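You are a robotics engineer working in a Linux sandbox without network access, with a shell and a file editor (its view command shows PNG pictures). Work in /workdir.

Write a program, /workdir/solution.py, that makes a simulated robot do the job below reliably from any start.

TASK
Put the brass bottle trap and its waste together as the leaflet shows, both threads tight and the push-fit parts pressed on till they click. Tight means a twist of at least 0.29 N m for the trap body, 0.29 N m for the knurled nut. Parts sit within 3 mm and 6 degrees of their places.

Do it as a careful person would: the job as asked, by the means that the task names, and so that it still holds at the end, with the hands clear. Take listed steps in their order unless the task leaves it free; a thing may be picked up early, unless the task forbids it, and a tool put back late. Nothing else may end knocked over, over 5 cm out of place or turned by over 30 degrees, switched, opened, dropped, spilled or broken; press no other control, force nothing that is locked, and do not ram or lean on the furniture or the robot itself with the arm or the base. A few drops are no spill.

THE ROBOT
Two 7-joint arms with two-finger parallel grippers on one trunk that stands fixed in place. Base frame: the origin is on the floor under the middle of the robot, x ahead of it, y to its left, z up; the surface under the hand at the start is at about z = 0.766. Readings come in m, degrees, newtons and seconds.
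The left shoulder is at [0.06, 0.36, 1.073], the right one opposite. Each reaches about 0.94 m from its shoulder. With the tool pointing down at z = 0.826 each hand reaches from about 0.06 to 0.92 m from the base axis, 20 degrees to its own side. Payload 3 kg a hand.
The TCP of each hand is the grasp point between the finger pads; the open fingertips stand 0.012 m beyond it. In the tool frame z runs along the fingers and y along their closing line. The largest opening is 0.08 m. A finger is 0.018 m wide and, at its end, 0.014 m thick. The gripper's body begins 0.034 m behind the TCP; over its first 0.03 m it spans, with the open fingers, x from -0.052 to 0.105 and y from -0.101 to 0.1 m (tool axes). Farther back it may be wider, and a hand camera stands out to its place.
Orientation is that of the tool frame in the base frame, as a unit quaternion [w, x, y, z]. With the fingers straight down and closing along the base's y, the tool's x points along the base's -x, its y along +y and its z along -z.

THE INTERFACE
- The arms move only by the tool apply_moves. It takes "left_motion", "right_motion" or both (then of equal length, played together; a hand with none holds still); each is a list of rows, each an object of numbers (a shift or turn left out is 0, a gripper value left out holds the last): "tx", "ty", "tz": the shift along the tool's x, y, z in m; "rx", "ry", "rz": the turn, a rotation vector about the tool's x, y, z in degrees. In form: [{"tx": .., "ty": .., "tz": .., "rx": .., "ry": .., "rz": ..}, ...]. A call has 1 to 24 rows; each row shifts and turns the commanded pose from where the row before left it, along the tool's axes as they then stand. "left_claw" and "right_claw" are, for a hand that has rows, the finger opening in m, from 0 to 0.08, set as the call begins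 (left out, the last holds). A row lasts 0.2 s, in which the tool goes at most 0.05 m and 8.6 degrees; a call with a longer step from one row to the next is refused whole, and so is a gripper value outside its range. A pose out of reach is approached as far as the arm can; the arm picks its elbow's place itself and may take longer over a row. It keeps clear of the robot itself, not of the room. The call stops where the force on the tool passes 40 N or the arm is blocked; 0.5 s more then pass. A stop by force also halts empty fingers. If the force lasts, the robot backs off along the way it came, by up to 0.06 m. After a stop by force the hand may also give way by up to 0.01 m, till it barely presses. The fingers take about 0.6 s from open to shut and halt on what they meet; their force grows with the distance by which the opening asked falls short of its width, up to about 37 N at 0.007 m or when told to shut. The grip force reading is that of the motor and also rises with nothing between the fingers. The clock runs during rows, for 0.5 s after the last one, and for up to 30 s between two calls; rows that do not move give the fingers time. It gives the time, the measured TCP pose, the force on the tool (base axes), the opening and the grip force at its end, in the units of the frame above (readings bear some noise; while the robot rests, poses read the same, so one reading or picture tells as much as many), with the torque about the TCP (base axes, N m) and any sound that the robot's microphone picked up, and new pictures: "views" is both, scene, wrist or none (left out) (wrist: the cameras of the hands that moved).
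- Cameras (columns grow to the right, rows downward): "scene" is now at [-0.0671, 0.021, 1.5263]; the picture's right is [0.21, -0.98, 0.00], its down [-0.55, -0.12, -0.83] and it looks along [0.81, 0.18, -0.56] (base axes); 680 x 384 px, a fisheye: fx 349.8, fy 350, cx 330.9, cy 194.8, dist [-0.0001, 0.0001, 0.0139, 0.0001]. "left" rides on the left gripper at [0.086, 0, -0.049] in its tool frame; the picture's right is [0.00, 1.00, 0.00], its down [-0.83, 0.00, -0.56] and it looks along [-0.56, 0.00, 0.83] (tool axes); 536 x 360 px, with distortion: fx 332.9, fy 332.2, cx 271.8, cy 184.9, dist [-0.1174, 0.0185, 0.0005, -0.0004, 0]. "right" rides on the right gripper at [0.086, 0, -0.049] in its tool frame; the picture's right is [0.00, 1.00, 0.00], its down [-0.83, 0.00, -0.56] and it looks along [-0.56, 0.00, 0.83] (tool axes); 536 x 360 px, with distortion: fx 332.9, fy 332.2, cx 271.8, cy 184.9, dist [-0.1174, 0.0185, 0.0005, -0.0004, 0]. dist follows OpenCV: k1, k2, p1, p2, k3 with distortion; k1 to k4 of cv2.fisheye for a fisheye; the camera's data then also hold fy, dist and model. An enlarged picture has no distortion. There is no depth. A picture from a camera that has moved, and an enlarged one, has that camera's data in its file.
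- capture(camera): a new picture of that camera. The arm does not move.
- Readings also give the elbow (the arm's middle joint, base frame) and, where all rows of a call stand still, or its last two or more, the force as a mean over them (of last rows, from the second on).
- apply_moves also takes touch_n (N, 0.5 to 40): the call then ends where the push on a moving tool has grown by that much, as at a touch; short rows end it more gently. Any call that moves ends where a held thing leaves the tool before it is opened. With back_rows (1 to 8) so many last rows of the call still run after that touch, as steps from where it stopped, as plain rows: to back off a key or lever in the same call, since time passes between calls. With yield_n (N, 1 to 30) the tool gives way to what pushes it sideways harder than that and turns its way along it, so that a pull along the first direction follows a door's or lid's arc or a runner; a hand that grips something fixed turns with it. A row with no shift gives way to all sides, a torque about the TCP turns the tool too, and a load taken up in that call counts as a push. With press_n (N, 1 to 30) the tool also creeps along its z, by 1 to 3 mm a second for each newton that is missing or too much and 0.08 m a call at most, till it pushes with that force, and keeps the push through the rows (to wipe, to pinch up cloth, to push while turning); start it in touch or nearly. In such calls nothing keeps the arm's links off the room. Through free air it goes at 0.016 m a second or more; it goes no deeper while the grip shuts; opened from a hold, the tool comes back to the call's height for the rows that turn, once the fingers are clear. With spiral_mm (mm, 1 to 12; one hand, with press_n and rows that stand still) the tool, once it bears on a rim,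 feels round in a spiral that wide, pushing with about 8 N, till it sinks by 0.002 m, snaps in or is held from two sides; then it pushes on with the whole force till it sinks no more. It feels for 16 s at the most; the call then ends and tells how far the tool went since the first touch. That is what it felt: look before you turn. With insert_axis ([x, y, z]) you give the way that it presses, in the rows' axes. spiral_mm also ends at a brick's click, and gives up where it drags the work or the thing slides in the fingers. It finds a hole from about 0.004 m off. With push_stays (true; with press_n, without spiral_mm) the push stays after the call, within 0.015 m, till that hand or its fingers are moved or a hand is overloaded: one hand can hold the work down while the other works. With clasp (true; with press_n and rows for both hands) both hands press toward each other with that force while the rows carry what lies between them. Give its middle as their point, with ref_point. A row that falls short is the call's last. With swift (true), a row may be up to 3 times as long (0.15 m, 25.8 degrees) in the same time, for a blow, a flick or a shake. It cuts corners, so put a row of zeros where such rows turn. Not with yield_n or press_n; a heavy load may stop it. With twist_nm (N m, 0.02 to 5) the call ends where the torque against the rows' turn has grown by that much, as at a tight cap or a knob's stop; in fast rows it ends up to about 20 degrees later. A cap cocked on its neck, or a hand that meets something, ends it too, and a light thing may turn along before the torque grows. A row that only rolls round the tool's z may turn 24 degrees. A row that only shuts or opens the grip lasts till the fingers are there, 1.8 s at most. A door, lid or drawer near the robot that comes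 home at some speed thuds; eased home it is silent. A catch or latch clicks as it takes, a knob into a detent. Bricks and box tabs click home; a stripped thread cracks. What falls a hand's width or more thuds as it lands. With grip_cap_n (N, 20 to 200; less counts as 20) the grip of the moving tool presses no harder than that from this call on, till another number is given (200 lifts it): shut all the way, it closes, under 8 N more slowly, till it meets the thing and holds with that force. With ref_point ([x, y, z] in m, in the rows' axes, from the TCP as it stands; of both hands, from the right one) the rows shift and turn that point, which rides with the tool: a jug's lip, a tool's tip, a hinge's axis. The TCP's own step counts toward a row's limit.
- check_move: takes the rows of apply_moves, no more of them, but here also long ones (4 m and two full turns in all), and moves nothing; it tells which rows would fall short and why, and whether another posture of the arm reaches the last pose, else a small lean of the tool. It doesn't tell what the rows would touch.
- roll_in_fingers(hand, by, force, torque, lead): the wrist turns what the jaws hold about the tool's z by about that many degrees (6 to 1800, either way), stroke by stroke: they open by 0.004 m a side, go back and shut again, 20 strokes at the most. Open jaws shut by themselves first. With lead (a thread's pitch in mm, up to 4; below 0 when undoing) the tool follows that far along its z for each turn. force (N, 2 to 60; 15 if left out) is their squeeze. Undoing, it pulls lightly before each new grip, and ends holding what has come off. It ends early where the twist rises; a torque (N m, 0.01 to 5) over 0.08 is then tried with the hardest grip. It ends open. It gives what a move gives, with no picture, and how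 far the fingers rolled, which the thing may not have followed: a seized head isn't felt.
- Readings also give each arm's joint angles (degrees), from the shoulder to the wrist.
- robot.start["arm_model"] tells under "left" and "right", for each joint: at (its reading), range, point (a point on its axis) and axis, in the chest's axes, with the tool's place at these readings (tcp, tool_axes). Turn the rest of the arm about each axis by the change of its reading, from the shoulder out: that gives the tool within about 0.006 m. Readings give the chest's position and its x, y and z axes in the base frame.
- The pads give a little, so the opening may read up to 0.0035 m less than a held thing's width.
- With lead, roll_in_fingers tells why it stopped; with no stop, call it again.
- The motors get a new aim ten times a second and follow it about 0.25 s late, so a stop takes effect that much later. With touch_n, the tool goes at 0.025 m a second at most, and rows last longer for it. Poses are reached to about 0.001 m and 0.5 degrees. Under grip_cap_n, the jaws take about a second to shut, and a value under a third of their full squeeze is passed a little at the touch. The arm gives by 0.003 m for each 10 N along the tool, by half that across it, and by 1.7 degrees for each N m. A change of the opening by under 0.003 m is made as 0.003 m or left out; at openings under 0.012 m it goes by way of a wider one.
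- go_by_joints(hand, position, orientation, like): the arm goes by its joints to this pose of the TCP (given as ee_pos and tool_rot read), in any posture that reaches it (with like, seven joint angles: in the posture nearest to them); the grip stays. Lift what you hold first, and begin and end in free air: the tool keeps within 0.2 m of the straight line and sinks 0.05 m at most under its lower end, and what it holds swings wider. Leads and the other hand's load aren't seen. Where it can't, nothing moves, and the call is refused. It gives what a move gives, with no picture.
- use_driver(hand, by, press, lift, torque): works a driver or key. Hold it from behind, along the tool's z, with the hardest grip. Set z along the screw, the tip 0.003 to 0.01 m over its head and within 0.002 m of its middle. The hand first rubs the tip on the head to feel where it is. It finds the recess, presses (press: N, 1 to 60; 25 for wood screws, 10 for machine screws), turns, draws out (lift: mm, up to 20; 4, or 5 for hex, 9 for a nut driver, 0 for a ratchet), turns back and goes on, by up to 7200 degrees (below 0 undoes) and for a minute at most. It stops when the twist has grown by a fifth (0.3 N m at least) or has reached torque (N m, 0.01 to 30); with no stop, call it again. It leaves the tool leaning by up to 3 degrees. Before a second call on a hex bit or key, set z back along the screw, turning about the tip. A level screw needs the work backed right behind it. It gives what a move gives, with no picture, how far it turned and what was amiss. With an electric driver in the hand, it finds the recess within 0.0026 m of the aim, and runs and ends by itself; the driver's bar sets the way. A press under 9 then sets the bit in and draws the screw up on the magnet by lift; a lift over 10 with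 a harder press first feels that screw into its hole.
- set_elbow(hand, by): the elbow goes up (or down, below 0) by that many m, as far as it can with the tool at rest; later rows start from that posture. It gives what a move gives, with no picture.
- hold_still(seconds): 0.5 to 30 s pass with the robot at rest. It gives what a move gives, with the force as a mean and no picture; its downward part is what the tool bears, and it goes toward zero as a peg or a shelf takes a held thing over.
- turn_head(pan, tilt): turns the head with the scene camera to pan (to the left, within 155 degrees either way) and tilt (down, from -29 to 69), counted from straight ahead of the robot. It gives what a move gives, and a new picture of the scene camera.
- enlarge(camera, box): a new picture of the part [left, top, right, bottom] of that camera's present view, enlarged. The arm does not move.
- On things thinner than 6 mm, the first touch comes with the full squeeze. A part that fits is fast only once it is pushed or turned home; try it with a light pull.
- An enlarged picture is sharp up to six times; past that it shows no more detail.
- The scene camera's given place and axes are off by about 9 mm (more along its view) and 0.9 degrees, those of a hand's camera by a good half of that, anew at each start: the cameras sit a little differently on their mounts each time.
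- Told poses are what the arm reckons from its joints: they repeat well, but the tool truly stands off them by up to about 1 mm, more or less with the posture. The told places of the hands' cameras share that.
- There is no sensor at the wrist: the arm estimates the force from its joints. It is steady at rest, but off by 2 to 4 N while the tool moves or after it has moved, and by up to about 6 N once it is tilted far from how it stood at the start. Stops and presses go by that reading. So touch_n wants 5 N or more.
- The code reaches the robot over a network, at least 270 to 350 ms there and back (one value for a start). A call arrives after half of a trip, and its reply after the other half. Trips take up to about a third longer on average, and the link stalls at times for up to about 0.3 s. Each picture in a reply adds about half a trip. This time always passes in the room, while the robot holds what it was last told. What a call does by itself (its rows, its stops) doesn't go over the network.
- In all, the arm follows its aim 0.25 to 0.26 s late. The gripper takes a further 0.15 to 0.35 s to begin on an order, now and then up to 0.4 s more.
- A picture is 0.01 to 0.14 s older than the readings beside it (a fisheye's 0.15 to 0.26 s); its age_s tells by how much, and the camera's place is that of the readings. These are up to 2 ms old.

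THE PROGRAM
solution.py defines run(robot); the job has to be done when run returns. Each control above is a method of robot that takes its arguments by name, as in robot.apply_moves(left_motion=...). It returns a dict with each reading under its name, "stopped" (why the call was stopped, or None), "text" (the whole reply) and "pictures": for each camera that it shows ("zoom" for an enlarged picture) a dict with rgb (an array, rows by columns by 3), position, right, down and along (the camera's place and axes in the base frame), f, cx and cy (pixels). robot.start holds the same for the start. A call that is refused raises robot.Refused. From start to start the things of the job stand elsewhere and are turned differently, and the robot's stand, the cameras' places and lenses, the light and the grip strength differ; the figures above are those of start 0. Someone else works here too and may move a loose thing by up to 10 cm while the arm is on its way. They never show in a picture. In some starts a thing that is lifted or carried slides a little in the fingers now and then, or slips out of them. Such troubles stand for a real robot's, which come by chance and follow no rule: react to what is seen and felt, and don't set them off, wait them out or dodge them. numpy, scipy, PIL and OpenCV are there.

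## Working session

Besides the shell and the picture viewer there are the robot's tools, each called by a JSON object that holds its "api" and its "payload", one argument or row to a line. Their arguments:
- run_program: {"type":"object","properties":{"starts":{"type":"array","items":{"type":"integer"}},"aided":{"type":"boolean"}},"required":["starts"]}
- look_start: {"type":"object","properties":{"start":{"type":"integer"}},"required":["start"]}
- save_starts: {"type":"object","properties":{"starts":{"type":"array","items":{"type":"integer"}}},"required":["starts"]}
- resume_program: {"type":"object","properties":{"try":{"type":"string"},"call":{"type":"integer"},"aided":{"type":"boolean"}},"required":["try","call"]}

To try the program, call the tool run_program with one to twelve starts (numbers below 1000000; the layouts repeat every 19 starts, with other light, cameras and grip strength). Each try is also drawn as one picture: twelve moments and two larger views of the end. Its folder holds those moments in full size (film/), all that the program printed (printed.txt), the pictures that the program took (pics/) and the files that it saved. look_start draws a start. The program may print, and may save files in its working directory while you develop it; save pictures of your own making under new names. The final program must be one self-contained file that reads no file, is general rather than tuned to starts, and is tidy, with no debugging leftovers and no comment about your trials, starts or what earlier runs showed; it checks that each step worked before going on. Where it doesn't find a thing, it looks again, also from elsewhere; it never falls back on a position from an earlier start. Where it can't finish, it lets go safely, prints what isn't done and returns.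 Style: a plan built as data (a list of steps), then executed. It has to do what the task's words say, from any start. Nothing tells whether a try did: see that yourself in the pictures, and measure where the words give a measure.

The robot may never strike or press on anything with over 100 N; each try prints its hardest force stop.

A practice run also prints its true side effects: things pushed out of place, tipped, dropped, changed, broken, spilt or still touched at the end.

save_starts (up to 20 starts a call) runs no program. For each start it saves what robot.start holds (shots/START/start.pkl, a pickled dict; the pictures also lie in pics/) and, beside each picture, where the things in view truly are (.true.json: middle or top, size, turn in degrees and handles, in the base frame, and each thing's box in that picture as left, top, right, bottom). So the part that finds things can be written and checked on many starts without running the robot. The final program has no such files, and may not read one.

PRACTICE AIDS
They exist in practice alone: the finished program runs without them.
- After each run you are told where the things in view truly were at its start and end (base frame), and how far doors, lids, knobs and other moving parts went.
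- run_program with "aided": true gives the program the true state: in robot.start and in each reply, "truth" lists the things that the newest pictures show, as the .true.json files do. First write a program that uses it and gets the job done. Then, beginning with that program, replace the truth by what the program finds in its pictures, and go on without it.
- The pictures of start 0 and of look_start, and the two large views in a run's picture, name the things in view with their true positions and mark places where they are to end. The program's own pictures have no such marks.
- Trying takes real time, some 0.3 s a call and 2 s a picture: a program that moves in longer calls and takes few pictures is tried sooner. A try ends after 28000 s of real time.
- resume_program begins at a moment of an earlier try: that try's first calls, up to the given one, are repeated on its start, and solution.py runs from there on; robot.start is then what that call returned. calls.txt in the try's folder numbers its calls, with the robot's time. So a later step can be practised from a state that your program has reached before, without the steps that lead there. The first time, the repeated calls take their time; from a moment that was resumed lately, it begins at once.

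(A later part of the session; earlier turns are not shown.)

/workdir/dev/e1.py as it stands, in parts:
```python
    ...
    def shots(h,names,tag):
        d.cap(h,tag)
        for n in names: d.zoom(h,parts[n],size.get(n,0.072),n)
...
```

```bash
cd /workdir; cat dev/devlib.py dev/e5.py
```

```text
import numpy as np, pickle, cv2
from scipy.spatial.transform import Rotation as Rot
def Rq(q): return Rot.from_quat([q[1],q[2],q[3],q[0]]).as_matrix()
DOWN=Rq([0,0,1,0])
def ori(yaw=0,tilt=0):
    return Rot.from_euler('z',yaw,degrees=True).as_matrix()@Rot.from_euler('y',-tilt,degrees=True).as_matrix()@DOWN
def project(pic,P):
    P=np.atleast_2d(P)-pic['position']
    x,y,z=P@pic['right'],P@pic['down'],P@pic['along']
    x,y=x/z,y/z
    if pic.get('model')=='radial':
        k1,k2,p1,p2,k3=pic['dist'];r2=x*x+y*y;g=1+k1*r2+k2*r2**2+k3*r2**3
        x,y=x*g+2*p1*x*y+p2*(r2+2*x*x),y*g+p1*(r2+2*y*y)+2*p2*x*y
    elif pic.get('model')=='fisheye':
        r=np.hypot(x,y)+1e-12;t=np.arctan(r);k=pic['dist']
        g=t*(1+k[0]*t**2+k[1]*t**4+k[2]*t**6+k[3]*t**8)/r;x,y=x*g,y*g
    return np.c_[pic['cx']+pic['f']*x,pic['cy']+pic.get('fy',pic['f'])*y]
class Dev:
    def __init__(s,robot):
        s.r=robot;s.st=robot.start;s.shots=[];s.full={}
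        s.cmd={h:(np.array(s.st[h+'_ee_pos']),Rq(s.st[h+'_tool_rot'])) for h in('left','right')}
    def pose(s,h): return np.array(s.st[h+'_ee_pos']),Rq(s.st[h+'_tool_rot'])
    def brief(s,h,tag=''):
        st=s.st
        extra=[l for l in st['text'].split('\n') if not l.startswith(('left_','right_','clock','chest','head','left joints allow','right joints allow','stops so far','stopped in'))]
        print(tag,h,'t',st['clock'],'p',st[h+'_ee_pos'],'q',st[h+'_tool_rot'],'F',st[h+'_wrist_force'],'M',st[h+'_moment'],'w',st[h+'_gripper_width'],st[h+'_grip_force'],'stop',st['stopped'],extra)
    def mv(s,h,p,R=None,step=0.04,claw=None,tag='',still=0,**kw):
        p0,R0=s.pose(h)
        if R is None: R=R0
        p=np.array(p,float)
        rv=Rot.from_matrix(R0.T@R).as_rotvec()
        n=int(max(np.linalg.norm(p-p0)/step,np.degrees(np.linalg.norm(rv))/8))+1
        rows=[];Rc=R0
        for i in range(n):
            t=Rc.T@(p-p0)/n; r=np.degrees(rv/n)
            rows.append(dict(tx=t[0],ty=t[1],tz=t[2],rx=r[0],ry=r[1],rz=r[2]))
            Rc=Rc@Rot.from_rotvec(rv/n).as_matrix()
        rows+=[dict(tx=0)]*still
        if claw is not None: kw[h+'_claw']=claw
        for i in range(0,len(rows),24):
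            s.st=s.r.apply_moves(**{h+'_motion':rows[i:i+24]},**kw)
            if s.st['stopped']: break
        s.brief(h,tag)
        return s.st
    def rows(s,h,rows,claw=None,tag='',**kw):
        if claw is not None: kw[h+'_claw']=claw
        s.st=s.r.apply_moves(**{h+'_motion':rows},**kw); s.brief(h,tag); return s.st
    def keep(s,r,cam,key,tag):
        pic=dict(r['pictures'][key]);pic['cam']=cam;pic['tag']=tag
        st=r if 'left_ee_pos' in r else s.st
        if cam!='scene':
            pic['tp']=np.array(st[cam+'_ee_pos']);pic['tq']=st[cam+'_tool_rot'];pic['w']=st[cam+'_gripper_width'];pic['joints']=st[cam+'_joint angles']
        pic['truth']=r.get('truth')
        s.shots.append(pic);return pic
    def cap(s,cam,tag=''):
        s.full[cam]=s.keep(s.r.capture(camera=cam),cam,cam,tag);return s.full[cam]
    def zoom(s,cam,P,size,tag=''):
        pic=s.full[cam];u,v=project(pic,P)[0];d=np.linalg.norm(np.array(P)-pic['position'])
        h=size/2*pic['f']/d;H,W=pic['rgb'].shape[:2]
        box=[max(0,u-h),max(0,v-h),min(W,u+h),min(H,v+h)]
        if box[2]-box[0]<10 or box[3]-box[1]<10: print('not in view',tag);return
        return s.keep(s.r.enlarge(camera=cam,box=[int(round(b)) for b in box]),cam,'zoom',tag)
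    def aim(s,h,P,dist,yaw,tilt,up=0):
        R=ori(yaw,tilt);al=R@np.array([-0.5616,0,0.8274]);dn=R@np.array([-0.8274,0,-0.5616])
        c=np.array(P)-dist*(al*np.cos(np.radians(up))-dn*np.sin(np.radians(up)))
        return s.mv(h,c-R@np.array([0.086,0,-0.049]),R)
    def save(s,name='shots.pkl'): pickle.dump(s.shots,open(name,'wb'))
FL=np.diag([-1,-1,1.])
def quat(R):
    q=Rot.from_matrix(R).as_quat();return [float(q[3]),float(q[0]),float(q[1]),float(q[2])]
class D2(Dev):
    def brief(s,h,tag=''):
        st=s.st;p,R=s.pose(h);e=(p-s.cmd[h][0])*1e3;a=np.degrees(Rot.from_matrix(R@s.cmd[h][1].T).as_rotvec())
        extra=[l[:150] for l in st['text'].split('\n') if not l.startswith(('left_','right_','clock','chest','head','left joints allow','right joints allow','stops so far','stopped in'))]
        print(tag,h[0],st['clock'],st[h+'_ee_pos'],'e',e.round(1).tolist(),a.round(1).tolist(),'F',st[h+'_wrist_force'],'M',st[h+'_moment'],'w',st[h+'_gripper_width'],(st['stopped'] or '')[11:90],extra or '')
    def rows(s,h,rows,claw=None,tag='',**kw):
        if claw is not None: kw[h+'_claw']=claw
        p0,R0=p,R=s.cmd[h]
        for r in rows:
            p=p+R@[r.get(k,0) for k in('tx','ty','tz')];R=R@Rot.from_rotvec(np.radians([r.get(k,0) for k in('rx','ry','rz')])).as_matrix()
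        s.st=s.r.apply_moves(**{h+'_motion':rows},**kw);m=s.pose(h);stop=s.st['stopped'] or ''
        if "row's line" in stop:
            u=(p-p0)/np.linalg.norm(p-p0);p=p0+u*(u@(m[0]-p0))
        elif stop or 'out of reach' in s.st['text'] or 'press_n' in kw: p,R=m
        s.cmd[h]=(p,R);s.brief(h,tag);return s.st
    def mv(s,h,p,R=None,step=0.045,claw=None,tag='',still=0,**kw):
        p0,R0=s.cmd[h]
        if R is None: R=R0
        p=np.array(p,float);rv=Rot.from_matrix(R0.T@R).as_rotvec()
        n=int(max(np.linalg.norm(p-p0)/step,np.degrees(np.linalg.norm(rv))/8.5))+1;rows=[];Rc=R0
        for i in range(n):
            t=Rc.T@(p-p0)/n; r=np.degrees(rv/n)
            rows.append(dict(tx=t[0],ty=t[1],tz=t[2],rx=r[0],ry=r[1],rz=r[2]));Rc=Rc@Rot.from_rotvec(rv/n).as_matrix()
        rows+=[dict(tx=0)]*still
        for i in range(0,len(rows),24):
            s.rows(h,rows[i:i+24],claw,tag,**kw)
            if s.st['stopped']: break
    def gj(s,h,p,R,like,tag='gj'):
        s.st=s.r.go_by_joints(hand=h,position=[float(v) for v in p],orientation=quat(R),like=like);s.cmd[h]=(np.array(p,float),R);s.brief(h,tag);print('   q',s.st[h+'_joint angles'])
def run(robot):
    d=D2(robot);V=ori(0,0);SG={'left':1,'right':-1}
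    def park(h,z=1.08): d.mv(h,[0.36,0.40*SG[h] if h=='left' else -0.37,z],V,claw=0.08)
    park('left');park('right')
    r=robot.turn_head(pan=0,tilt=48);d.full['scene']=d.keep(r,'scene','scene','head')
    T={t['name']:t for t in r['truth']}
    B=np.array(T['black seal']['centre'][:2])-[-.055,.135];B=B.round(3);print('B',B,list(r.keys()))
    for box in ([100,60,330,290],[230,60,460,290],[360,60,590,290],[140,40,540,330]): d.keep(robot.enlarge(camera='scene',box=box),'scene','zoom','survey')
    def P(x,y,z): return np.array([B[0]+x,B[1]+y-0.0003,z])
    def zm(h,tag,box=[110,130,434,346]):
        r=robot.enlarge(camera=h,box=box);d.keep(r,h,'zoom',tag);return r
    def look(h,p,tag,size=0.11):
        tp,R=d.pose(h);c=R.T@(np.array(p)-tp)-[0.086,0,-0.049];x,y,z=c[1],c@[-.8274,0,-.5616],c@[-.5616,0,.8274]
        u,v,s=272+333*x/z,185+333*y/z,size/2*333/z
        return zm(h,tag,[int(max(0,u-1.3*s)),int(max(0,v-s)),int(min(536,u+1.3*s)),int(min(360,v+s))])
    def show(r,*names): print('TRUTH',[(t['name'],t['centre'],t['yaw'],t['tilt'],t['foot_top_z']) for t in r['truth'] if t['name'] in names])
    def where(r,name):
        t=[t for t in r['truth'] if t['name']==name];return t[0] if t else None
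    def down(h,n,s,**kw):
        v=d.cmd[h][1].T@[0,0,-s];return d.rows(h,[dict(tx=v[0],ty=v[1],tz=v[2])]*n,**kw)
    def shut(h,cap=200): d.rows(h,[dict(tx=0)],claw=0,tag='grip',grip_cap_n=cap)
    def opn(h,w): d.rows(h,[dict(tx=0)],claw=w,tag='open')
    def spin(h,c,deg,n,dz=0,pre=0,post=0,**kw):
        p,R=d.cmd[h];Z=Rot.from_euler('z',-deg/n,degrees=True).as_matrix();a=p-np.r_[c,p[2]];t=R.T@(Z@a-a+[0,0,-dz/n]);v=R.T@[0,0,-deg/n]
        return d.rows(h,[dict(tx=0)]*pre+[dict(tx=t[0],ty=t[1],tz=t[2],rx=v[0],ry=v[1],rz=v[2])]*n+[dict(tx=0)]*post,**kw)
    def calib(h):
        off=np.array([-.03,.03*SG[h],0]) if h=='right' else np.zeros(3)
        for yaw,z,o in ((-60,.94,0),(60,.94,0),(0,.99,-.05),(0,.895,0)):
            d.mv(h,P(o,0,z)+off,ori(yaw+(-20 if h=='left' else 20),0),still=1);look(h,P(0,0,.835),'cal',0.11)
        if h=='left':
            d.mv(h,P(0,0,.878),V,claw=0.03);down(h,16,.001,touch_n=6,tag='rim');d.mv(h,P(0,0,.95),V)
    HOME={'black seal':(-.055,.135),'blue washer':(.022,.145),'trap body':(.1,.1645),'inlet tube':(.175,.11),'hair catcher':(.035,-.115),'knurled nut':(.037,-.19),'waste body':(-.05,-.125),'white seal':(-.05,-.215),'waste flange':(-.05,-.305),'waste dome':(.037,-.28)}
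    GRIP={'black seal':(.8005,.016),'blue washer':(.7955,.052),'trap body':(.8415,.06),'inlet tube':(.867,.05),'hair catcher':(.808,.035),'knurled nut':(.7905,.065),'waste body':(.820,.075),'white seal':(.8005,.018),'waste flange':(.7965,.072),'waste dome':(.792,.07)}
    def pick(h,name,R=V,z=None):
        gz,w=GRIP[name];p=P(*HOME[name],gz);wall='seal' in name;e=np.array([0,-.0236,0])*wall
        zz=max(d.cmd[h][0][2],gz+.08)
        d.mv(h,np.r_[p[:2],zz],R,claw=w);d.mv(h,p+[0,0,.08],R,still=1);r=look(h,p-[0,0,.012],name,0.13 if 'tube' in name or 'trap' in name else .085);t=where(r,name)
        if t and name!='trap body' and np.hypot(*(t['centre'][:2]-p[:2]))>.002:
            print('MOVED',t);p[:2]=t['centre'][:2];p[2]+=t['foot_top_z'][0]-(.783 if wall or 'blue' in name else .775)
        d.mv(h,p+e+[0,0,.02],R);d.mv(h,p+e-[0,0,.006*wall],R,step=.002 if wall else .005,touch_n=6,tag='down')
        shut(h,20 if wall else 200);g=d.pose(h)[0]-p+[0,0,gz]
        d.mv(h,np.r_[(p+e)[:2],z],R,step=.03,tag='lift')
        if d.st['stopped'] or d.st[h+'_gripper_width']<.002:
            show(robot.capture(camera='scene'),name);raise RuntimeError('lost '+name)
        return g
    def over(h,name,g,z,R=V):
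        d.mv(h,P(g[0],g[1],d.cmd[h][0][2]),R,step=.03);d.mv(h,P(g[0],g[1],z+.03),R,still=1);zm(h,'hold '+name)
        d.mv(h,P(g[0],g[1],z+.003),R,step=.01)
    def after(h,w,*names,up=.07):
        opn(h,w);z=d.cmd[h][0][2];d.mv(h,d.cmd[h][0]+[0,0,up],still=1);show(look(h,P(0,0,z-.03),'after '+names[0],.12),*names)
    def fine(h,c,goal,n=14,step=1.5):
        m0=d.st[h+'_moment'][2]
        for j in range(n):
            spin(h,c,step,1,post=2,tag='fine')
            if d.st[h+'_moment'][2]-m0>goal: return True
    def chain(phase,mode):
        h='left';calib(h);c=P(0,0,0)[:2]
        g=pick(h,'black seal',z=.905);over(h,'black',g,.873);down(h,12,.0008,touch_n=6,tag='neck');after(h,.014,'black seal')
        g=pick(h,'trap body',z=.955);over(h,'body',g,.925)
        if phase: d.rows(h,[dict(rz=-phase/6)]*6)
        down(h,16,.001,touch_n=8,tag='touch');yaw=phase;total=-phase
        for k in range(8):
            n=int((yaw+120)/10);y0=d.cmd[h][1]
            spin(h,c,n*10,n,dz=.0015*n/36,twist_nm=.35,tag='turn%d'%k);stop=d.st['stopped']
            Rn=d.pose(h)[1];y=np.degrees(np.arctan2(-Rn[1,0],-Rn[0,0]));total+=yaw-y;print('total',total)
            show(zm(h,'turn'),'trap body')
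            if stop: break
            if mode=='roll' and total>800: break
            d.rows(h,[dict(tx=0)]*3+[dict(rz=-24)]*9,claw=.05);d.mv(h,np.r_[c,d.cmd[h][0][2]],ori(120,0));shut(h);yaw=120
        if mode=='roll':
            opn(h,.05);d.mv(h,np.r_[c,d.cmd[h][0][2]],V)
            for k in range(2):
                d.st=robot.roll_in_fingers(hand=h,by=500,force=35,torque=.36,lead=1.5);d.cmd[h]=d.pose(h);d.brief(h,'roll');print(d.st['text'][-400:]);show(zm(h,'turn'),'trap body')
        else:
            opn(h,.05);shut(h);fine(h,c,.36)
        after(h,.05,'trap body');d.mv(h,d.cmd[h][0],V) if abs(Rot.from_matrix(d.cmd[h][1].T@V).magnitude())<2.5 else None
        R=ori(-20,35);d.mv(h,P(.05,.12,1.0),R);g=pick(h,'inlet tube',R,z=1.035);over(h,'tube',g,.912+g[2]-.775,R)
        down(h,24,.0022,touch_n=10,tag='tube');down(h,20,.001,touch_n=30,tag='tube push');after(h,.05,'inlet tube')
        d.mv(h,P(0,.1,1.04),V);g=pick(h,'blue washer',z=1.025);over(h,'blue',g,.978+g[2]-.783);down(h,24,.002,touch_n=12,tag='blue');after(h,.052,'blue washer','inlet tube',up=.1)
        park('left');h='right';d.mv(h,P(0,-.19,1.0),V);g=pick(h,'knurled nut',z=1.03);over(h,'nut',g,.978+g[2]-.775);down(h,24,.002,touch_n=12,tag='nut');after(h,.065,'knurled nut','blue washer',up=.1)
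        park('right');h='left';tilt=62;O=lambda y:ori(y,tilt)@FL;zt=.921
        pos=lambda y,z:np.r_[c,z]-.004*O(y)[:,2]*[1,1,0]
        d.gj(h,pos(-130,1.03),O(-130),[50,40,-45,90,70,100,40]);d.mv(h,pos(-130,.99),claw=.07);d.mv(h,pos(-130,zt),step=.005,touch_n=8,tag='side');show(zm(h,'side'),'knurled nut','trap body')
        total=0
        for k in range(18):
            spin(h,c,-100,12,tag='back');d.mv(h,pos(-30,zt-total*.0015/360),O(-30));shut(h);print('   q',d.st[h+'_joint angles'])
            a=12 if mode!='slow' or total<600 else 24
            spin(h,c,100,a,dz=.0005+.0015*100/360,twist_nm=.35,tag='nut%d'%k);stop=d.st['stopped']
            Rn=d.pose(h)[1];y=np.degrees(np.arctan2(Rn[1,2],Rn[0,2]));total+=-30-y;print('total',total)
            if stop:
                opn(h,.07);show(zm(h,'nutturn'),'knurled nut','trap body');shut(h);ok=fine(h,c,.36,8);opn(h,.07);show(zm(h,'nutturn'),'knurled nut','trap body')
                if ok: break
                d.mv(h,pos(-130,zt-total*.0015/360),O(-130),step=.0005)
            else:
                opn(h,.07)
                if k%3==0: show(zm(h,'nutturn'),'knurled nut','trap body')
        if mode=='strip':
            shut(h)
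            for j in range(14):
                spin(h,c,3,1,post=2,tag='strip')
                if j%2: show(zm(h,'nutturn'),'knurled nut','trap body')
            opn(h,.07)
        d.mv(h,d.cmd[h][0]+[0,0,.11],step=.02);d.gj(h,[.4,.35,1.1],V,[0,-20,0,130,0,70,0]);h='right';d.mv(h,P(0,-.19,1.0),V)
        g=pick(h,'waste body',z=1.07);over(h,'waste',g,.978+g[2]-.775);down(h,24,.002,touch_n=10,tag='waste');down(h,20,.001,touch_n=20,tag='push');down(h,20,.001,touch_n=31,tag='push')
        foot=d.pose(h)[0][2]-g[2]+.775;after(h,.075,'waste body');print('foot',foot);d.mv(h,d.cmd[h][0]+[0,-.1,0])
        g=pick(h,'white seal',z=foot+.1);over(h,'white',g,foot+.065);down(h,12,.0008,touch_n=6,tag='collar');after(h,.016,'white seal',up=.05);d.mv(h,d.cmd[h][0]+[0,-.1,0])
        g=pick(h,'waste flange',z=foot+.105);over(h,'flange',g,foot+.05+g[2]-.775);down(h,20,.001,touch_n=10,tag='flange');down(h,20,.001,touch_n=31,tag='push');after(h,.072,'waste flange',up=.05);d.mv(h,d.cmd[h][0]+[0,-.1,0])
        g=pick(h,'hair catcher',z=foot+.12);over(h,'hair',g,foot+.056+g[2]-.775);down(h,24,.001,touch_n=10,tag='hair');after(h,.035,'hair catcher',up=.05);d.mv(h,d.cmd[h][0]+[0,-.1,0])
        g=pick(h,'waste dome',z=foot+.125);over(h,'dome',g,foot+.074+g[2]-.775);down(h,24,.001,touch_n=8,tag='dome');down(h,20,.001,touch_n=16,tag='push');down(h,20,.001,touch_n=31,tag='push');after(h,.07,'waste dome','hair catcher',up=.05)
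        park(h,1.12);d.cap('scene');d.zoom('scene',P(0,0,.91),.35,'end')
    def data(height):
        for h,names in(('left',['black seal','blue washer','trap body']),('right',['knurled nut','waste body','white seal','waste flange','hair catcher','waste dome'])):
            calib(h)
            for n in names:
                if n in T and T[n]['tilt']>5:
                    p=np.array(T[n]['centre']);d.mv(h,np.r_[p[:2],.95],V);d.mv(h,p+[0,0,.08],V,still=1);look(h,p,'lying '+n);d.mv(h,p+[0,0,.17]);continue
                try: pick(h,n,z=GRIP[n][0]+height)
                except RuntimeError as e: print(e)
                opn(h,.08 if 'seal' not in n else .016);d.rows(h,[dict(tx=0)]*4);r=zm(h,'dropped '+n,[0,0,536,360]);show(r,n);t=where(r,n)
                if t: look(h,t['centre'],'dropped '+n,.1)
            if h=='left' and 'inlet tube' in T:
                p=np.array(T['inlet tube']['centre']);d.mv(h,np.r_[p[:2]-[.06*(p[2]>.8),0],.97],ori(-15,12),still=1);look(h,p,'inlet tube',.15)
            park(h)
        for box in ([100,60,330,290],[230,60,460,290],[360,60,590,290],[140,40,540,330]): d.keep(robot.enlarge(camera='scene',box=box),'scene','zoom','survey2')
    k=tuple(B);odd=any(T[n]['tilt']>5 for n in('inlet tube','hair catcher') if n in T)
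    try:
        if odd: data(.12)
        elif k==(.583,.125): chain(0,'slow')
        elif k==(.583,.075): chain(70,'roll')
        elif k==(.583,.025): chain(-100,'strip')
        elif k==(.583,-.025): chain(30,'plain')
        else: data(.2 if B[1]>.05 else .15)
    except RuntimeError as e: print(e)
    finally: d.save()
```

```bash
cd /workdir; cat dev/kin.py dev/kin2.py dev/t_body.py; cat dev/sheet.py
```

```text
import sys; sys.path.insert(0,'/workdir/dev')
from devlib import *
def rotm(a,t):
    K=np.array([[0,-a[2],a[1]],[a[2],0,-a[0]],[-a[1],a[0],0]]);return np.eye(3)+np.sin(t)[:,None,None]*K+(1-np.cos(t))[:,None,None]*(K@K)
class Arm:
    def __init__(s,m,chest):
        s.at=np.radians(m['at']);s.lim=np.radians(m['range']);s.pt=np.array(m['point'])+chest
        s.ax=np.array(m['axis']);s.ax/=np.linalg.norm(s.ax,axis=1)[:,None];s.tcp=np.array(m['tcp'])+chest;s.R=np.array(m['tool_axes']).T
    def fk(s,q):
        q=np.atleast_2d(q);R=np.tile(np.eye(3),(len(q),1,1));t=np.zeros((len(q),3));P=[];A=[]
        for i in range(7):
            P.append(R@s.pt[i]+t);A.append(R@s.ax[i]);R=R@rotm(s.ax[i],q[:,i]-s.at[i]);t=P[-1]-R@s.pt[i]
        return R@s.tcp+t,R@s.R,np.stack(P,1),np.stack(A,1)
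    def ik(s,p,R,q,it=60,null=0.0):
        q=np.array(np.atleast_2d(q))
        for k in range(it):
            x,Q,P,A=s.fk(q);e=np.c_[p-x,0.25*Rot.from_matrix(R@Q.transpose(0,2,1)).as_rotvec()]
            J=np.concatenate([np.cross(A,x[:,None]-P),0.25*A],2).transpose(0,2,1)
            Ji=J.transpose(0,2,1)@np.linalg.inv(J@J.transpose(0,2,1)+3e-4*np.eye(6));dq=(Ji@e[...,None])[...,0]
            dq/=np.maximum(1,abs(dq).max(1)/0.3)[:,None];q=np.clip(q+dq,s.lim[:,0],s.lim[:,1])
        return q,np.linalg.norm(e,axis=1)
if __name__=='__main__':
    st=pickle.load(open('shots/0/start.pkl','rb'));a=Arm(st['arm_model']['left'],np.array(st['chest position']))
    rng=np.random.default_rng(0);np.set_printoptions(precision=2,suppress=True,linewidth=170)
    FL=np.diag([-1,-1,1.])
    for B in((.583,.125),(.683,.025),(.583,-.025)):
      for tilt in (75,):
        p=np.r_[B,0.915];q,e=a.ik(p,ori(-40,tilt)@FL,rng.uniform(a.lim[:,0],a.lim[:,1],(400,7)));q=q[e<1e-3]
        q=q[a.fk(q)[2][:,3,2]>1.15]
        lo=np.full(len(q),-40);hi=lo.copy();Q={}
        for sg,arr in((-1,lo),(1,hi)):
            c=q.copy();ok=np.ones(len(q),bool)
            for yaw in range(-40+5*sg,-105 if sg<0 else 35,5*sg):
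                n,e=a.ik(p,ori(yaw,tilt)@FL,c,8);P=a.fk(n)[2]
                ok&=(e<1e-3)&(abs(n-c).max(1)<np.radians(14))&(np.minimum(n-a.lim[:,0],a.lim[:,1]-n).min(1)>0.12)&(P[:,4,2]>0.89);c=np.where(ok[:,None],n,c);arr[ok]=yaw
            Q[sg]=c
        print(B,tilt)
        for i in np.argsort(lo-hi)[[0,3,8,14]]: print(' ',lo[i],hi[i],np.degrees(Q[-1][i]).round(),np.degrees(Q[1][i]).round(),'elbow',a.fk(q[i])[2][0,3],'wrist',a.fk(Q[-1][i])[2][0,4],a.fk(Q[1][i])[2][0,4])
from kin import *
FL=np.diag([-1,-1,1.])
def grid(x,y,z,s=0.02):
    g=[np.linspace(a,b,max(2,int(np.ceil((b-a)/s))+1)) for a,b in (x,y,z)]
    return np.stack(np.meshgrid(*g,indexing='ij'),-1).reshape(-1,3)
HAND=np.vstack([grid((-.022,.022),(-.102,.102),(-.036,-.034),.03),grid((-.032,.032),(-.102,.102),(-.1,-.06),.04),grid((.066,.106),(-.02,.02),(-.069,-.029),.04),grid((-.052,-.05),(-.015,.015),(-.1,-.05),.05)])
def spheres(a,q):
    x,R,P,A=a.fk(q);el,wr,fl=P[:,3],P[:,4],P[:,6];top=x-0.207*R[:,:,2]
    S=[(el,.08),(P[:,2],.08)]+[(wr+A[:,4]*np.sign(((el-wr)*A[:,4]).sum(1))[:,None]*t,r) for t,r in((0,.075),(.08,.085),(.16,.07),(.26,.065))]+[(top,.06),((top+fl)/2,.05)]
    C=np.stack([s[0] for s in S],1);r=np.array([s[1] for s in S])
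    H=x[:,None]+HAND@R.transpose(0,2,1)
    return np.concatenate([C,H],1),np.r_[r,np.zeros(len(HAND))]
def box(p,lo,hi):
    d=np.maximum(np.array(lo)-p,p-np.array(hi));return np.linalg.norm(np.maximum(d,0),axis=-1)+np.minimum(d.max(-1),0)
def clear(a,q,B):
    C,r=spheres(a,q);p=C-np.r_[B,0.775]
    c,s=np.cos(np.arctan(.39)),np.sin(np.arctan(.39))
    l=np.stack([(p[...,0]-.0945)*c-p[...,2]*s,p[...,1],(p[...,0]-.0945)*s+p[...,2]*c],-1)
    d=np.minimum.reduce([box(l,(0,-.37,0),(.1,.05,.318)),p[...,2]-0.05,p[...,1]+.68,.35-p[...,0],box(p,(.19,-.024,.535),(1,2,2)),box(p,(.21,-1,0),(1,2,.14)),box(p,(-.15,.24,0),(1,2,.1)),box(p,(.1,.33,0),(1,2,.27))])
    return (d-r).min(1)
if __name__=='__main__':
  st=pickle.load(open('/workdir/shots/0/start.pkl','rb'));rng=np.random.default_rng(0);np.set_printoptions(precision=2,suppress=True,linewidth=190)
  for h in('left','right'):
    a=Arm(st['arm_model'][h],np.array(st['chest position']));y0=-50 if h=='left' else 30
    for B in((.583,.125),(.683,.025),(.583,-.025),(.683,.125)):
      for tilt,F in ((50,0),(60,0),(50,1),(60,1),(75,1),(90,1)):
        O=lambda y:ori(y,tilt)@(FL if F else np.eye(3))
        p=np.r_[B,0.915];q,e=a.ik(p,O(y0),rng.uniform(a.lim[:,0],a.lim[:,1],(300,7)),40);q=q[e<1e-3]
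        if len(q): q=q[(clear(a,q,B)>0.01)&(q[:,1]>-0.3)]
        if not len(q): print(h,B,tilt,F,'none');continue
        lo=np.full(len(q),y0);hi=lo.copy();Q={}
        for sg,arr in((-1,lo),(1,hi)):
            c=q.copy();ok=np.ones(len(q),bool)
            for yaw in range(y0+5*sg,y0+sg*130,5*sg):
                n,e=a.ik(p,O(yaw),c,5)
                ok&=(e<1e-3)&(abs(n-c).max(1)<np.radians(14))&(np.minimum(n-a.lim[:,0],a.lim[:,1]-n).min(1)>0.12)&(clear(a,n,B)>0.01);c=np.where(ok[:,None],n,c);arr[ok]=yaw
                if not ok.any(): break
            Q[sg]=c
        i=np.argsort(lo-hi)[min(2,len(q)-1)]; print(h,B,tilt,F,' ',lo[i],hi[i],np.degrees(Q[-1][i]).round(),np.degrees(Q[1][i]).round(),'elbow',a.fk(Q[-1][i])[2][0,3],a.fk(Q[1][i])[2][0,3])
from kin import *
from sheet import sheet
def balls(a,q):
    x,R,P,A=a.fk(q);x,R,P,A=x[0],R[0],P[0],A[0]
    wr,top=P[4],P[6]+.007*A[6];up=A[4];side=A[5]
    S=[(P[3]+.04*A[3],.065),(P[3]-.04*A[3],.065),(P[2],.065),(wr+.25*up,.06),(wr+.17*up+.05*side,.05),(wr+.09*up+.08*side,.04),(wr+.075*side,.06),(wr-.01*side,.055),(top+.025*A[6],.055),(top-.04*A[6],.055),(top-.09*A[6],.05)]
    return S
ims=[]
for s in (0,3,5,9):
    st=pickle.load(open(f'/workdir/shots/{s}/start.pkl','rb'));pic=st['pictures']['scene'];im=cv2.resize(pic['rgb'],None,fx=1.2,fy=1.2)
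    for h in('left','right'):
        a=Arm(st['arm_model'][h],np.array(st['chest position']))
        for c,r in balls(a,np.radians(st[h+'_joint angles'])):
            u=project(pic,c)[0]*1.2;rr=r*350*1.2/np.linalg.norm(c-pic['position'])
            cv2.circle(im,tuple(int(v) for v in u),int(rr),(255,0,0),1)
    ims.append(im)
sheet(ims,'/workdir/pics/s.png',cols=2,rot=False)
import pickle,sys,numpy as np,cv2
from PIL import Image
def sheet(ims,out,cols=3,rot=True,labels=None,scale=1):
    ims=[np.ascontiguousarray(i[::-1,::-1] if rot else i) for i in ims]
    if scale!=1: ims=[cv2.resize(i,None,fx=scale,fy=scale,interpolation=cv2.INTER_AREA if scale<1 else cv2.INTER_CUBIC) for i in ims]
    H=max(i.shape[0] for i in ims);W=max(i.shape[1] for i in ims)
    rows=(len(ims)+cols-1)//cols
    o=np.zeros((rows*H,min(cols,len(ims))*W,3),np.uint8)
    for k,i in enumerate(ims):
        i=i.copy()
        if labels: cv2.putText(i,str(labels[k]),(4,16),0,0.55,(255,0,255),2)
        o[k//cols*H:k//cols*H+i.shape[0],k%cols*W:k%cols*W+i.shape[1]]=i
    Image.fromarray(o).save(out)
if __name__=='__main__':
    S=pickle.load(open(sys.argv[1],'rb'));ix=[int(a) for a in sys.argv[2:]] or range(len(S))
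    sheet([S[i]['rgb'] if S[i]['cam']!='scene' else S[i]['rgb'][::-1,::-1] for i in ix],'/workdir/pics/s.png',labels=[f"{i} {S[i]['tag']}" for i in ix])
```

View /workdir/start0/pics/000_scene.png

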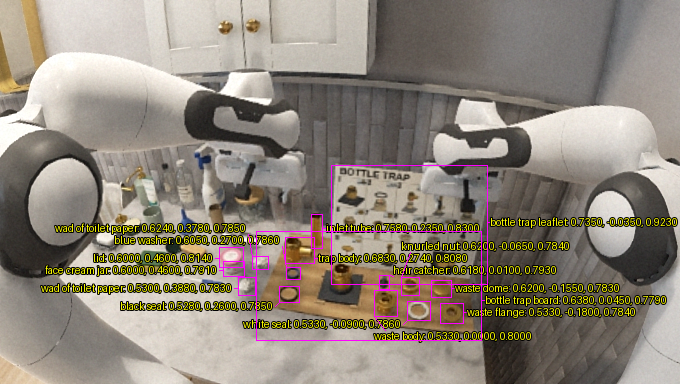

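```bash
cd /workdir; ls runs; ls runs/016_start10; python3 - <<'E'
import pickle
S=pickle.load(open('runs/016_start10/shots.pkl','rb'))
print([(i,s['tag']) for i,s in enumerate(S)])
st=pickle.load(open('shots/0/start.pkl','rb'))
print(st.keys()); print(st['arm_model']); print({k:(v if k!='rgb' else v.shape) for k,v in st['pictures']['scene'].items()})
print({k:(v if k!='rgb' else v.shape) for k,v in S[2].items() if k!='truth'})
print({k:(v if k!='rgb' else v.shape) for k,v in S[6].items() if k!='truth'})
E
```

```text
002_start1
003_start0
004_start0
006_start0
007_start0
008_start0
009_start0
010_start0
011_start0
012_start0
013_start0
014_start0
014_start1
014_start2
014_start3
015_start0
015_start3
015_start4
015_start6
015_start7
015_start8
016_start0
016_start1
016_start10
016_start12
016_start14
016_start2
016_start3
016_start5
016_start7
016_start9
calls.txt
film
film.png
pics
printed.txt
shots.pkl
solution.py
[(0, 'head'), (1, 'survey'), (2, 'survey'), (3, 'survey'), (4, 'survey'), (5, 'cal'), (6, 'cal'), (7, 'cal'), (8, 'cal'), (9, 'black seal'), (10, 'hold black'), (11, 'after black seal'), (12, 'trap body'), (13, 'hold body'), (14, 'turn'), (15, 'turn'), (16, 'turn'), (17, 'turn'), (18, 'turn'), (19, 'turn'), (20, 'after trap body'), (21, 'inlet tube'), (22, 'hold tube'), (23, 'after inlet tube'), (24, 'blue washer'), (25, 'hold blue'), (26, 'after blue washer'), (27, 'knurled nut'), (28, 'hold nut'), (29, 'after knurled nut'), (30, 'side'), (31, 'nutturn'), (32, 'nutturn'), (33, 'nutturn'), (34, 'nutturn'), (35, 'nutturn'), (36, 'nutturn'), (37, 'nutturn'), (38, 'nutturn'), (39, 'nutturn'), (40, 'nutturn'), (41, 'nutturn'), (42, 'nutturn'), (43, 'nutturn'), (44, 'nutturn'), (45, 'waste body'), (46, 'hold waste'), (47, 'after waste body'), (48, 'white seal'),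 (49, 'hold white'), (50, 'after white seal'), (51, 'waste flange'), (52, 'hold flange'), (53, 'after waste flange'), (54, 'hair catcher')]
dict_keys(['stopped', 'text', 'clock', 'left_ee_pos', 'left_tool_rot', 'left_wrist_force', 'left_moment', 'left_gripper_width', 'left_grip_force', 'left_joint angles', 'left_elbow', 'right_ee_pos', 'right_tool_rot', 'right_wrist_force', 'right_moment', 'right_gripper_width', 'right_grip_force', 'right_joint angles', 'right_elbow', 'chest position', 'chest axes', 'head pan, tilt', 'pictures', 'arm_model'])
{'left': {'at': [2.87, -10.09, 3.6, 127.46, 0.72, 62.61, 6.09], 'range': [[-164.0, 164.0], [-99.0, 99.0], [-164.0, 164.0], [6.0, 174.0], [-164.0, 164.0], [-33.0, 179.0], [-209.0, 119.0]], 'point': [[0.06, 0.36, 0.0], [0.06, 0.36, 0.0], [0.0047, 0.3628, 0.3111], [0.0854, 0.3535, 0.3255], [0.4621, 0.3124, 0.2221], [0.4621, 0.3124, 0.2221], [0.5496, 0.303, 0.1151]], 'axis': [[0.0, 0.0, -1.0], [0.05, 0.9988, 0.0], [0.1749, -0.0088, -0.9845], [0.1116, 0.9937, 0.011], [-0.8829, 0.0941, 0.46], [0.1059, 0.9944, -0.0002], [0.0, 0.0002, 1.0]], 'slides': [False, False, False, False, False, False, False], 'tcp': [0.5496, 0.303, 0.0151], 'tool_axes': [[-1.0, -0.0002, 0.0], [-0.0002, 1.0, -0.0002], [0.0, -0.0002, -1.0]]}, 'right': {'at': [14.6, 21.19, 4.51, 96.53, -1.87, 62.37, 19.69], 'range': [[-164.0, 164.0], [-99.0, 99.0], [-164.0, 164.0], [6.0, 174.0], [-164.0, 164.0], [-33.0, 179.0], [-209.0, 119.0]], 'point': [[0.06, -0.36, 0.0], [0.06, -0.36, 0.0], [0.1705, -0.3312, 0.2946], [0.2431, -0.3056, 0.2649], [0.6003, -0.1807, 0.1597], [0.6003, -0.1807, 0.1597], [0.6832, -0.1512, 0.0527]], 'axis': [[0.0, 0.0, 1.0], [-0.2521, 0.9677, 0.0], [0.3498, 0.0911, 0.9324], [-0.3223, 0.9462, 0.0284], [0.8341, 0.2981, -0.4641], [-0.3367, 0.9416, -0.0004], [-0.0001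, -0.0005, -1.0]], 'slides': [False, False, False, False, False, False, False], 'tcp': [0.6832, -0.1512, -0.0473], 'tool_axes': [[-1.0, 0.0003, 0.0001], [0.0003, 1.0, -0.0005], [-0.0001, -0.0005, -1.0]]}}
{'position': array([-0.0671,  0.021 ,  1.5263]), 'right': array([ 0.2123, -0.9772,  0.    ]), 'down': array([-0.5457, -0.1185, -0.8296]), 'along': array([ 0.8107,  0.1761, -0.5584]), 'f': 349.8, 'cx': 330.9, 'cy': 194.8, 'fy': 350.0, 'dist': array([-0.0001,  0.0001,  0.0139,  0.0001]), 'model': 'fisheye', 'age_s': 0.221, 'rgb': (384, 680, 3)}
{'position': array([-0.0768, -0.    ,  1.5032]), 'right': array([-8.e-04, -1.e+00,  0.e+00]), 'down': array([-7.444e-01,  6.000e-04, -6.677e-01]), 'along': array([ 6.677e-01, -5.000e-04, -7.444e-01]), 'f': 943.0, 'cx': 294.8, 'cy': 402.8, 'age_s': 0.228, 'rgb': (680, 680, 3), 'cam': 'scene', 'tag': 'survey'}
{'position': array([0.517 , 0.0179, 0.9891]), 'right': array([-0.6419,  0.7668,  0.0011]), 'down': array([0.6354, 0.5311, 0.5606]), 'along': array([ 0.4292,  0.3606, -0.8281]), 'f': 551.0, 'cx': 269.2, 'cy': 229.5, 'age_s': 0.024, 'rgb': (357, 536, 3), 'cam': 'left', 'tag': 'cal', 'tp': array([0.5827, 0.0745, 0.9402]), 'tq': [-0.001, -0.342, 0.94, 0.001], 'w': 0.08, 'joints': [37.6, 17.4, -9.3, 116.1, 3.9, 46.9, 66.0]}
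```

```bash
cd /workdir; ls pics | head -50; python3 dev/sheet.py runs/016_start10/shots.pkl 1 2 3 4; python3 - <<'E'
import pickle
S=pickle.load(open('runs/004_start0/shots.pkl','rb'))
print([(i,s['tag'],s['cam']) for i,s in enumerate(S)])
S=pickle.load(open('runs/016_start10/shots.pkl','rb'))
for t in S[0]['truth']: print(t)
E
```

```text
all0.png
all12.png
all18.png
all6.png
s.png
s1.png
z1.png
z2.png
[(0, 'A', 'right'), (1, 'white', 'right'), (2, 'hair', 'right'), (3, 'nut', 'right'), (4, 'waste', 'right'), (5, 'flange', 'right'), (6, 'dome', 'right'), (7, 'B', 'right'), (8, 'white', 'right'), (9, 'hair', 'right'), (10, 'nut', 'right'), (11, 'waste', 'right'), (12, 'flange', 'right'), (13, 'dome', 'right'), (14, 'C', 'right'), (15, 'white', 'right'), (16, 'nut', 'right'), (17, 'waste', 'right'), (18, 'flange', 'right'), (19, 'dome', 'right'), (20, 'D', 'right'), (21, 'hair', 'right'), (22, 'waste', 'right'), (23, 'bottle', 'right'), (24, 'leaf', 'right'), (25, 'leaf', 'right'), (26, 'leaf', 'right'), (27, 'leaf', 'right'), (28, 'leaf', 'right'), (29, 'leaf', 'right'), (30, 'leaf', 'right'), (31, 'E', 'left'), (32, 'black', 'left'), (33, 'blue', 'left'), (34, 'body', 'left'), (35, 'tube', 'left'), (36, 'bottle', 'left'), (37, 'F', 'left'), (38, 'black', 'left'), (39, 'blue', 'left'), (40, 'body', 'left'), (41, 'bottle', 'left'), (42, 'G', 'left'), (43, 'black', 'left'), (44, 'blue', 'left'), (45, 'body', 'left'), (46, 'tube', 'left'), (47, 'bottle', 'left'), (48, 'H', 'left'), (49, 'body', 'left'), (50, 'tube', 'left')]
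{'name': 'black seal', 'centre': [0.528, 0.21, 0.785], 'size': [0.053, 0.053, 0.005], 'yaw': -90.0, 'tilt': 0, 'foot_top_z': [0.783, 0.788]}
{'name': 'inlet tube', 'centre': [0.758, 0.185, 0.83], 'size': [0.031, 0.031, 0.11], 'yaw': -90.0, 'tilt': 0, 'foot_top_z': [0.775, 0.885]}
{'name': 'blue washer', 'centre': [0.605, 0.22, 0.786], 'size': [0.039, 0.039, 0.007], 'yaw': -90.0, 'tilt': 0, 'foot_top_z': [0.783, 0.79]}
{'name': 'white seal', 'centre': [0.533, -0.14, 0.786], 'size': [0.057, 0.057, 0.006], 'yaw': -90.0, 'tilt': 0, 'foot_top_z': [0.783, 0.789]}
{'name': 'hair catcher', 'centre': [0.618, -0.04, 0.793], 'size': [0.026, 0.026, 0.036], 'yaw': -90.0, 'tilt': 0, 'foot_top_z': [0.775, 0.811]}
{'name': 'trap body', 'centre': [0.683, 0.224, 0.808], 'size': [0.084, 0.053, 0.066], 'yaw': -90.0, 'tilt': 0, 'foot_top_z': [0.775, 0.841]}
{'name': 'knurled nut', 'centre': [0.62, -0.115, 0.784], 'size': [0.049, 0.049, 0.019], 'yaw': -90.0, 'tilt': 0, 'foot_top_z': [0.775, 0.794]}
{'name': 'waste body', 'centre': [0.533, -0.05, 0.8], 'size': [0.057, 0.057, 0.05], 'yaw': -90.0, 'tilt': 0, 'foot_top_z': [0.775, 0.825]}
{'name': 'waste flange', 'centre': [0.533, -0.23, 0.784], 'size': [0.057, 0.057, 0.018], 'yaw': -90.0, 'tilt': 0, 'foot_top_z': [0.775, 0.793]}
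{'name': 'waste dome', 'centre': [0.62, -0.205, 0.783], 'size': [0.054, 0.054, 0.017], 'yaw': -90.0, 'tilt': 0, 'foot_top_z': [0.775, 0.792]}
{'name': 'wad of toilet paper', 'centre': [0.53, 0.338, 0.783], 'size': [0.052, 0.038, 0.037], 'yaw': 8.0, 'tilt': 9, 'foot_top_z': [0.761, 0.806]}
{'name': 'toothbrush', 'centre': [0.52, 0.48, 0.774], 'size': [0.19, 0.015, 0.017], 'yaw': 92.0, 'tilt': 0, 'foot_top_z': [0.766, 0.783], 'handles': [[0.521, 0.442, 0.77]]}
{'name': 'lid', 'centre': [0.6, 0.41, 0.814], 'size': [0.072, 0.072, 0.01], 'yaw': -90.0, 'tilt': 0, 'foot_top_z': [0.809, 0.819]}
{'name': 'face cream jar', 'centre': [0.6, 0.41, 0.791], 'size': [0.064, 0.064, 0.049], 'yaw': -90.0, 'tilt': 0, 'foot_top_z': [0.766, 0.815]}
{'name': 'wad of toilet paper', 'centre': [0.624, 0.328, 0.785], 'size': [0.047, 0.046, 0.04], 'yaw': 121.0, 'tilt': 19, 'foot_top_z': [0.758, 0.812]}
{'name': 'nail brush', 'centre': [0.62, 0.56, 0.783], 'size': [0.095, 0.036, 0.034], 'yaw': -100.0, 'tilt': 0, 'foot_top_z': [0.766, 0.8]}
```

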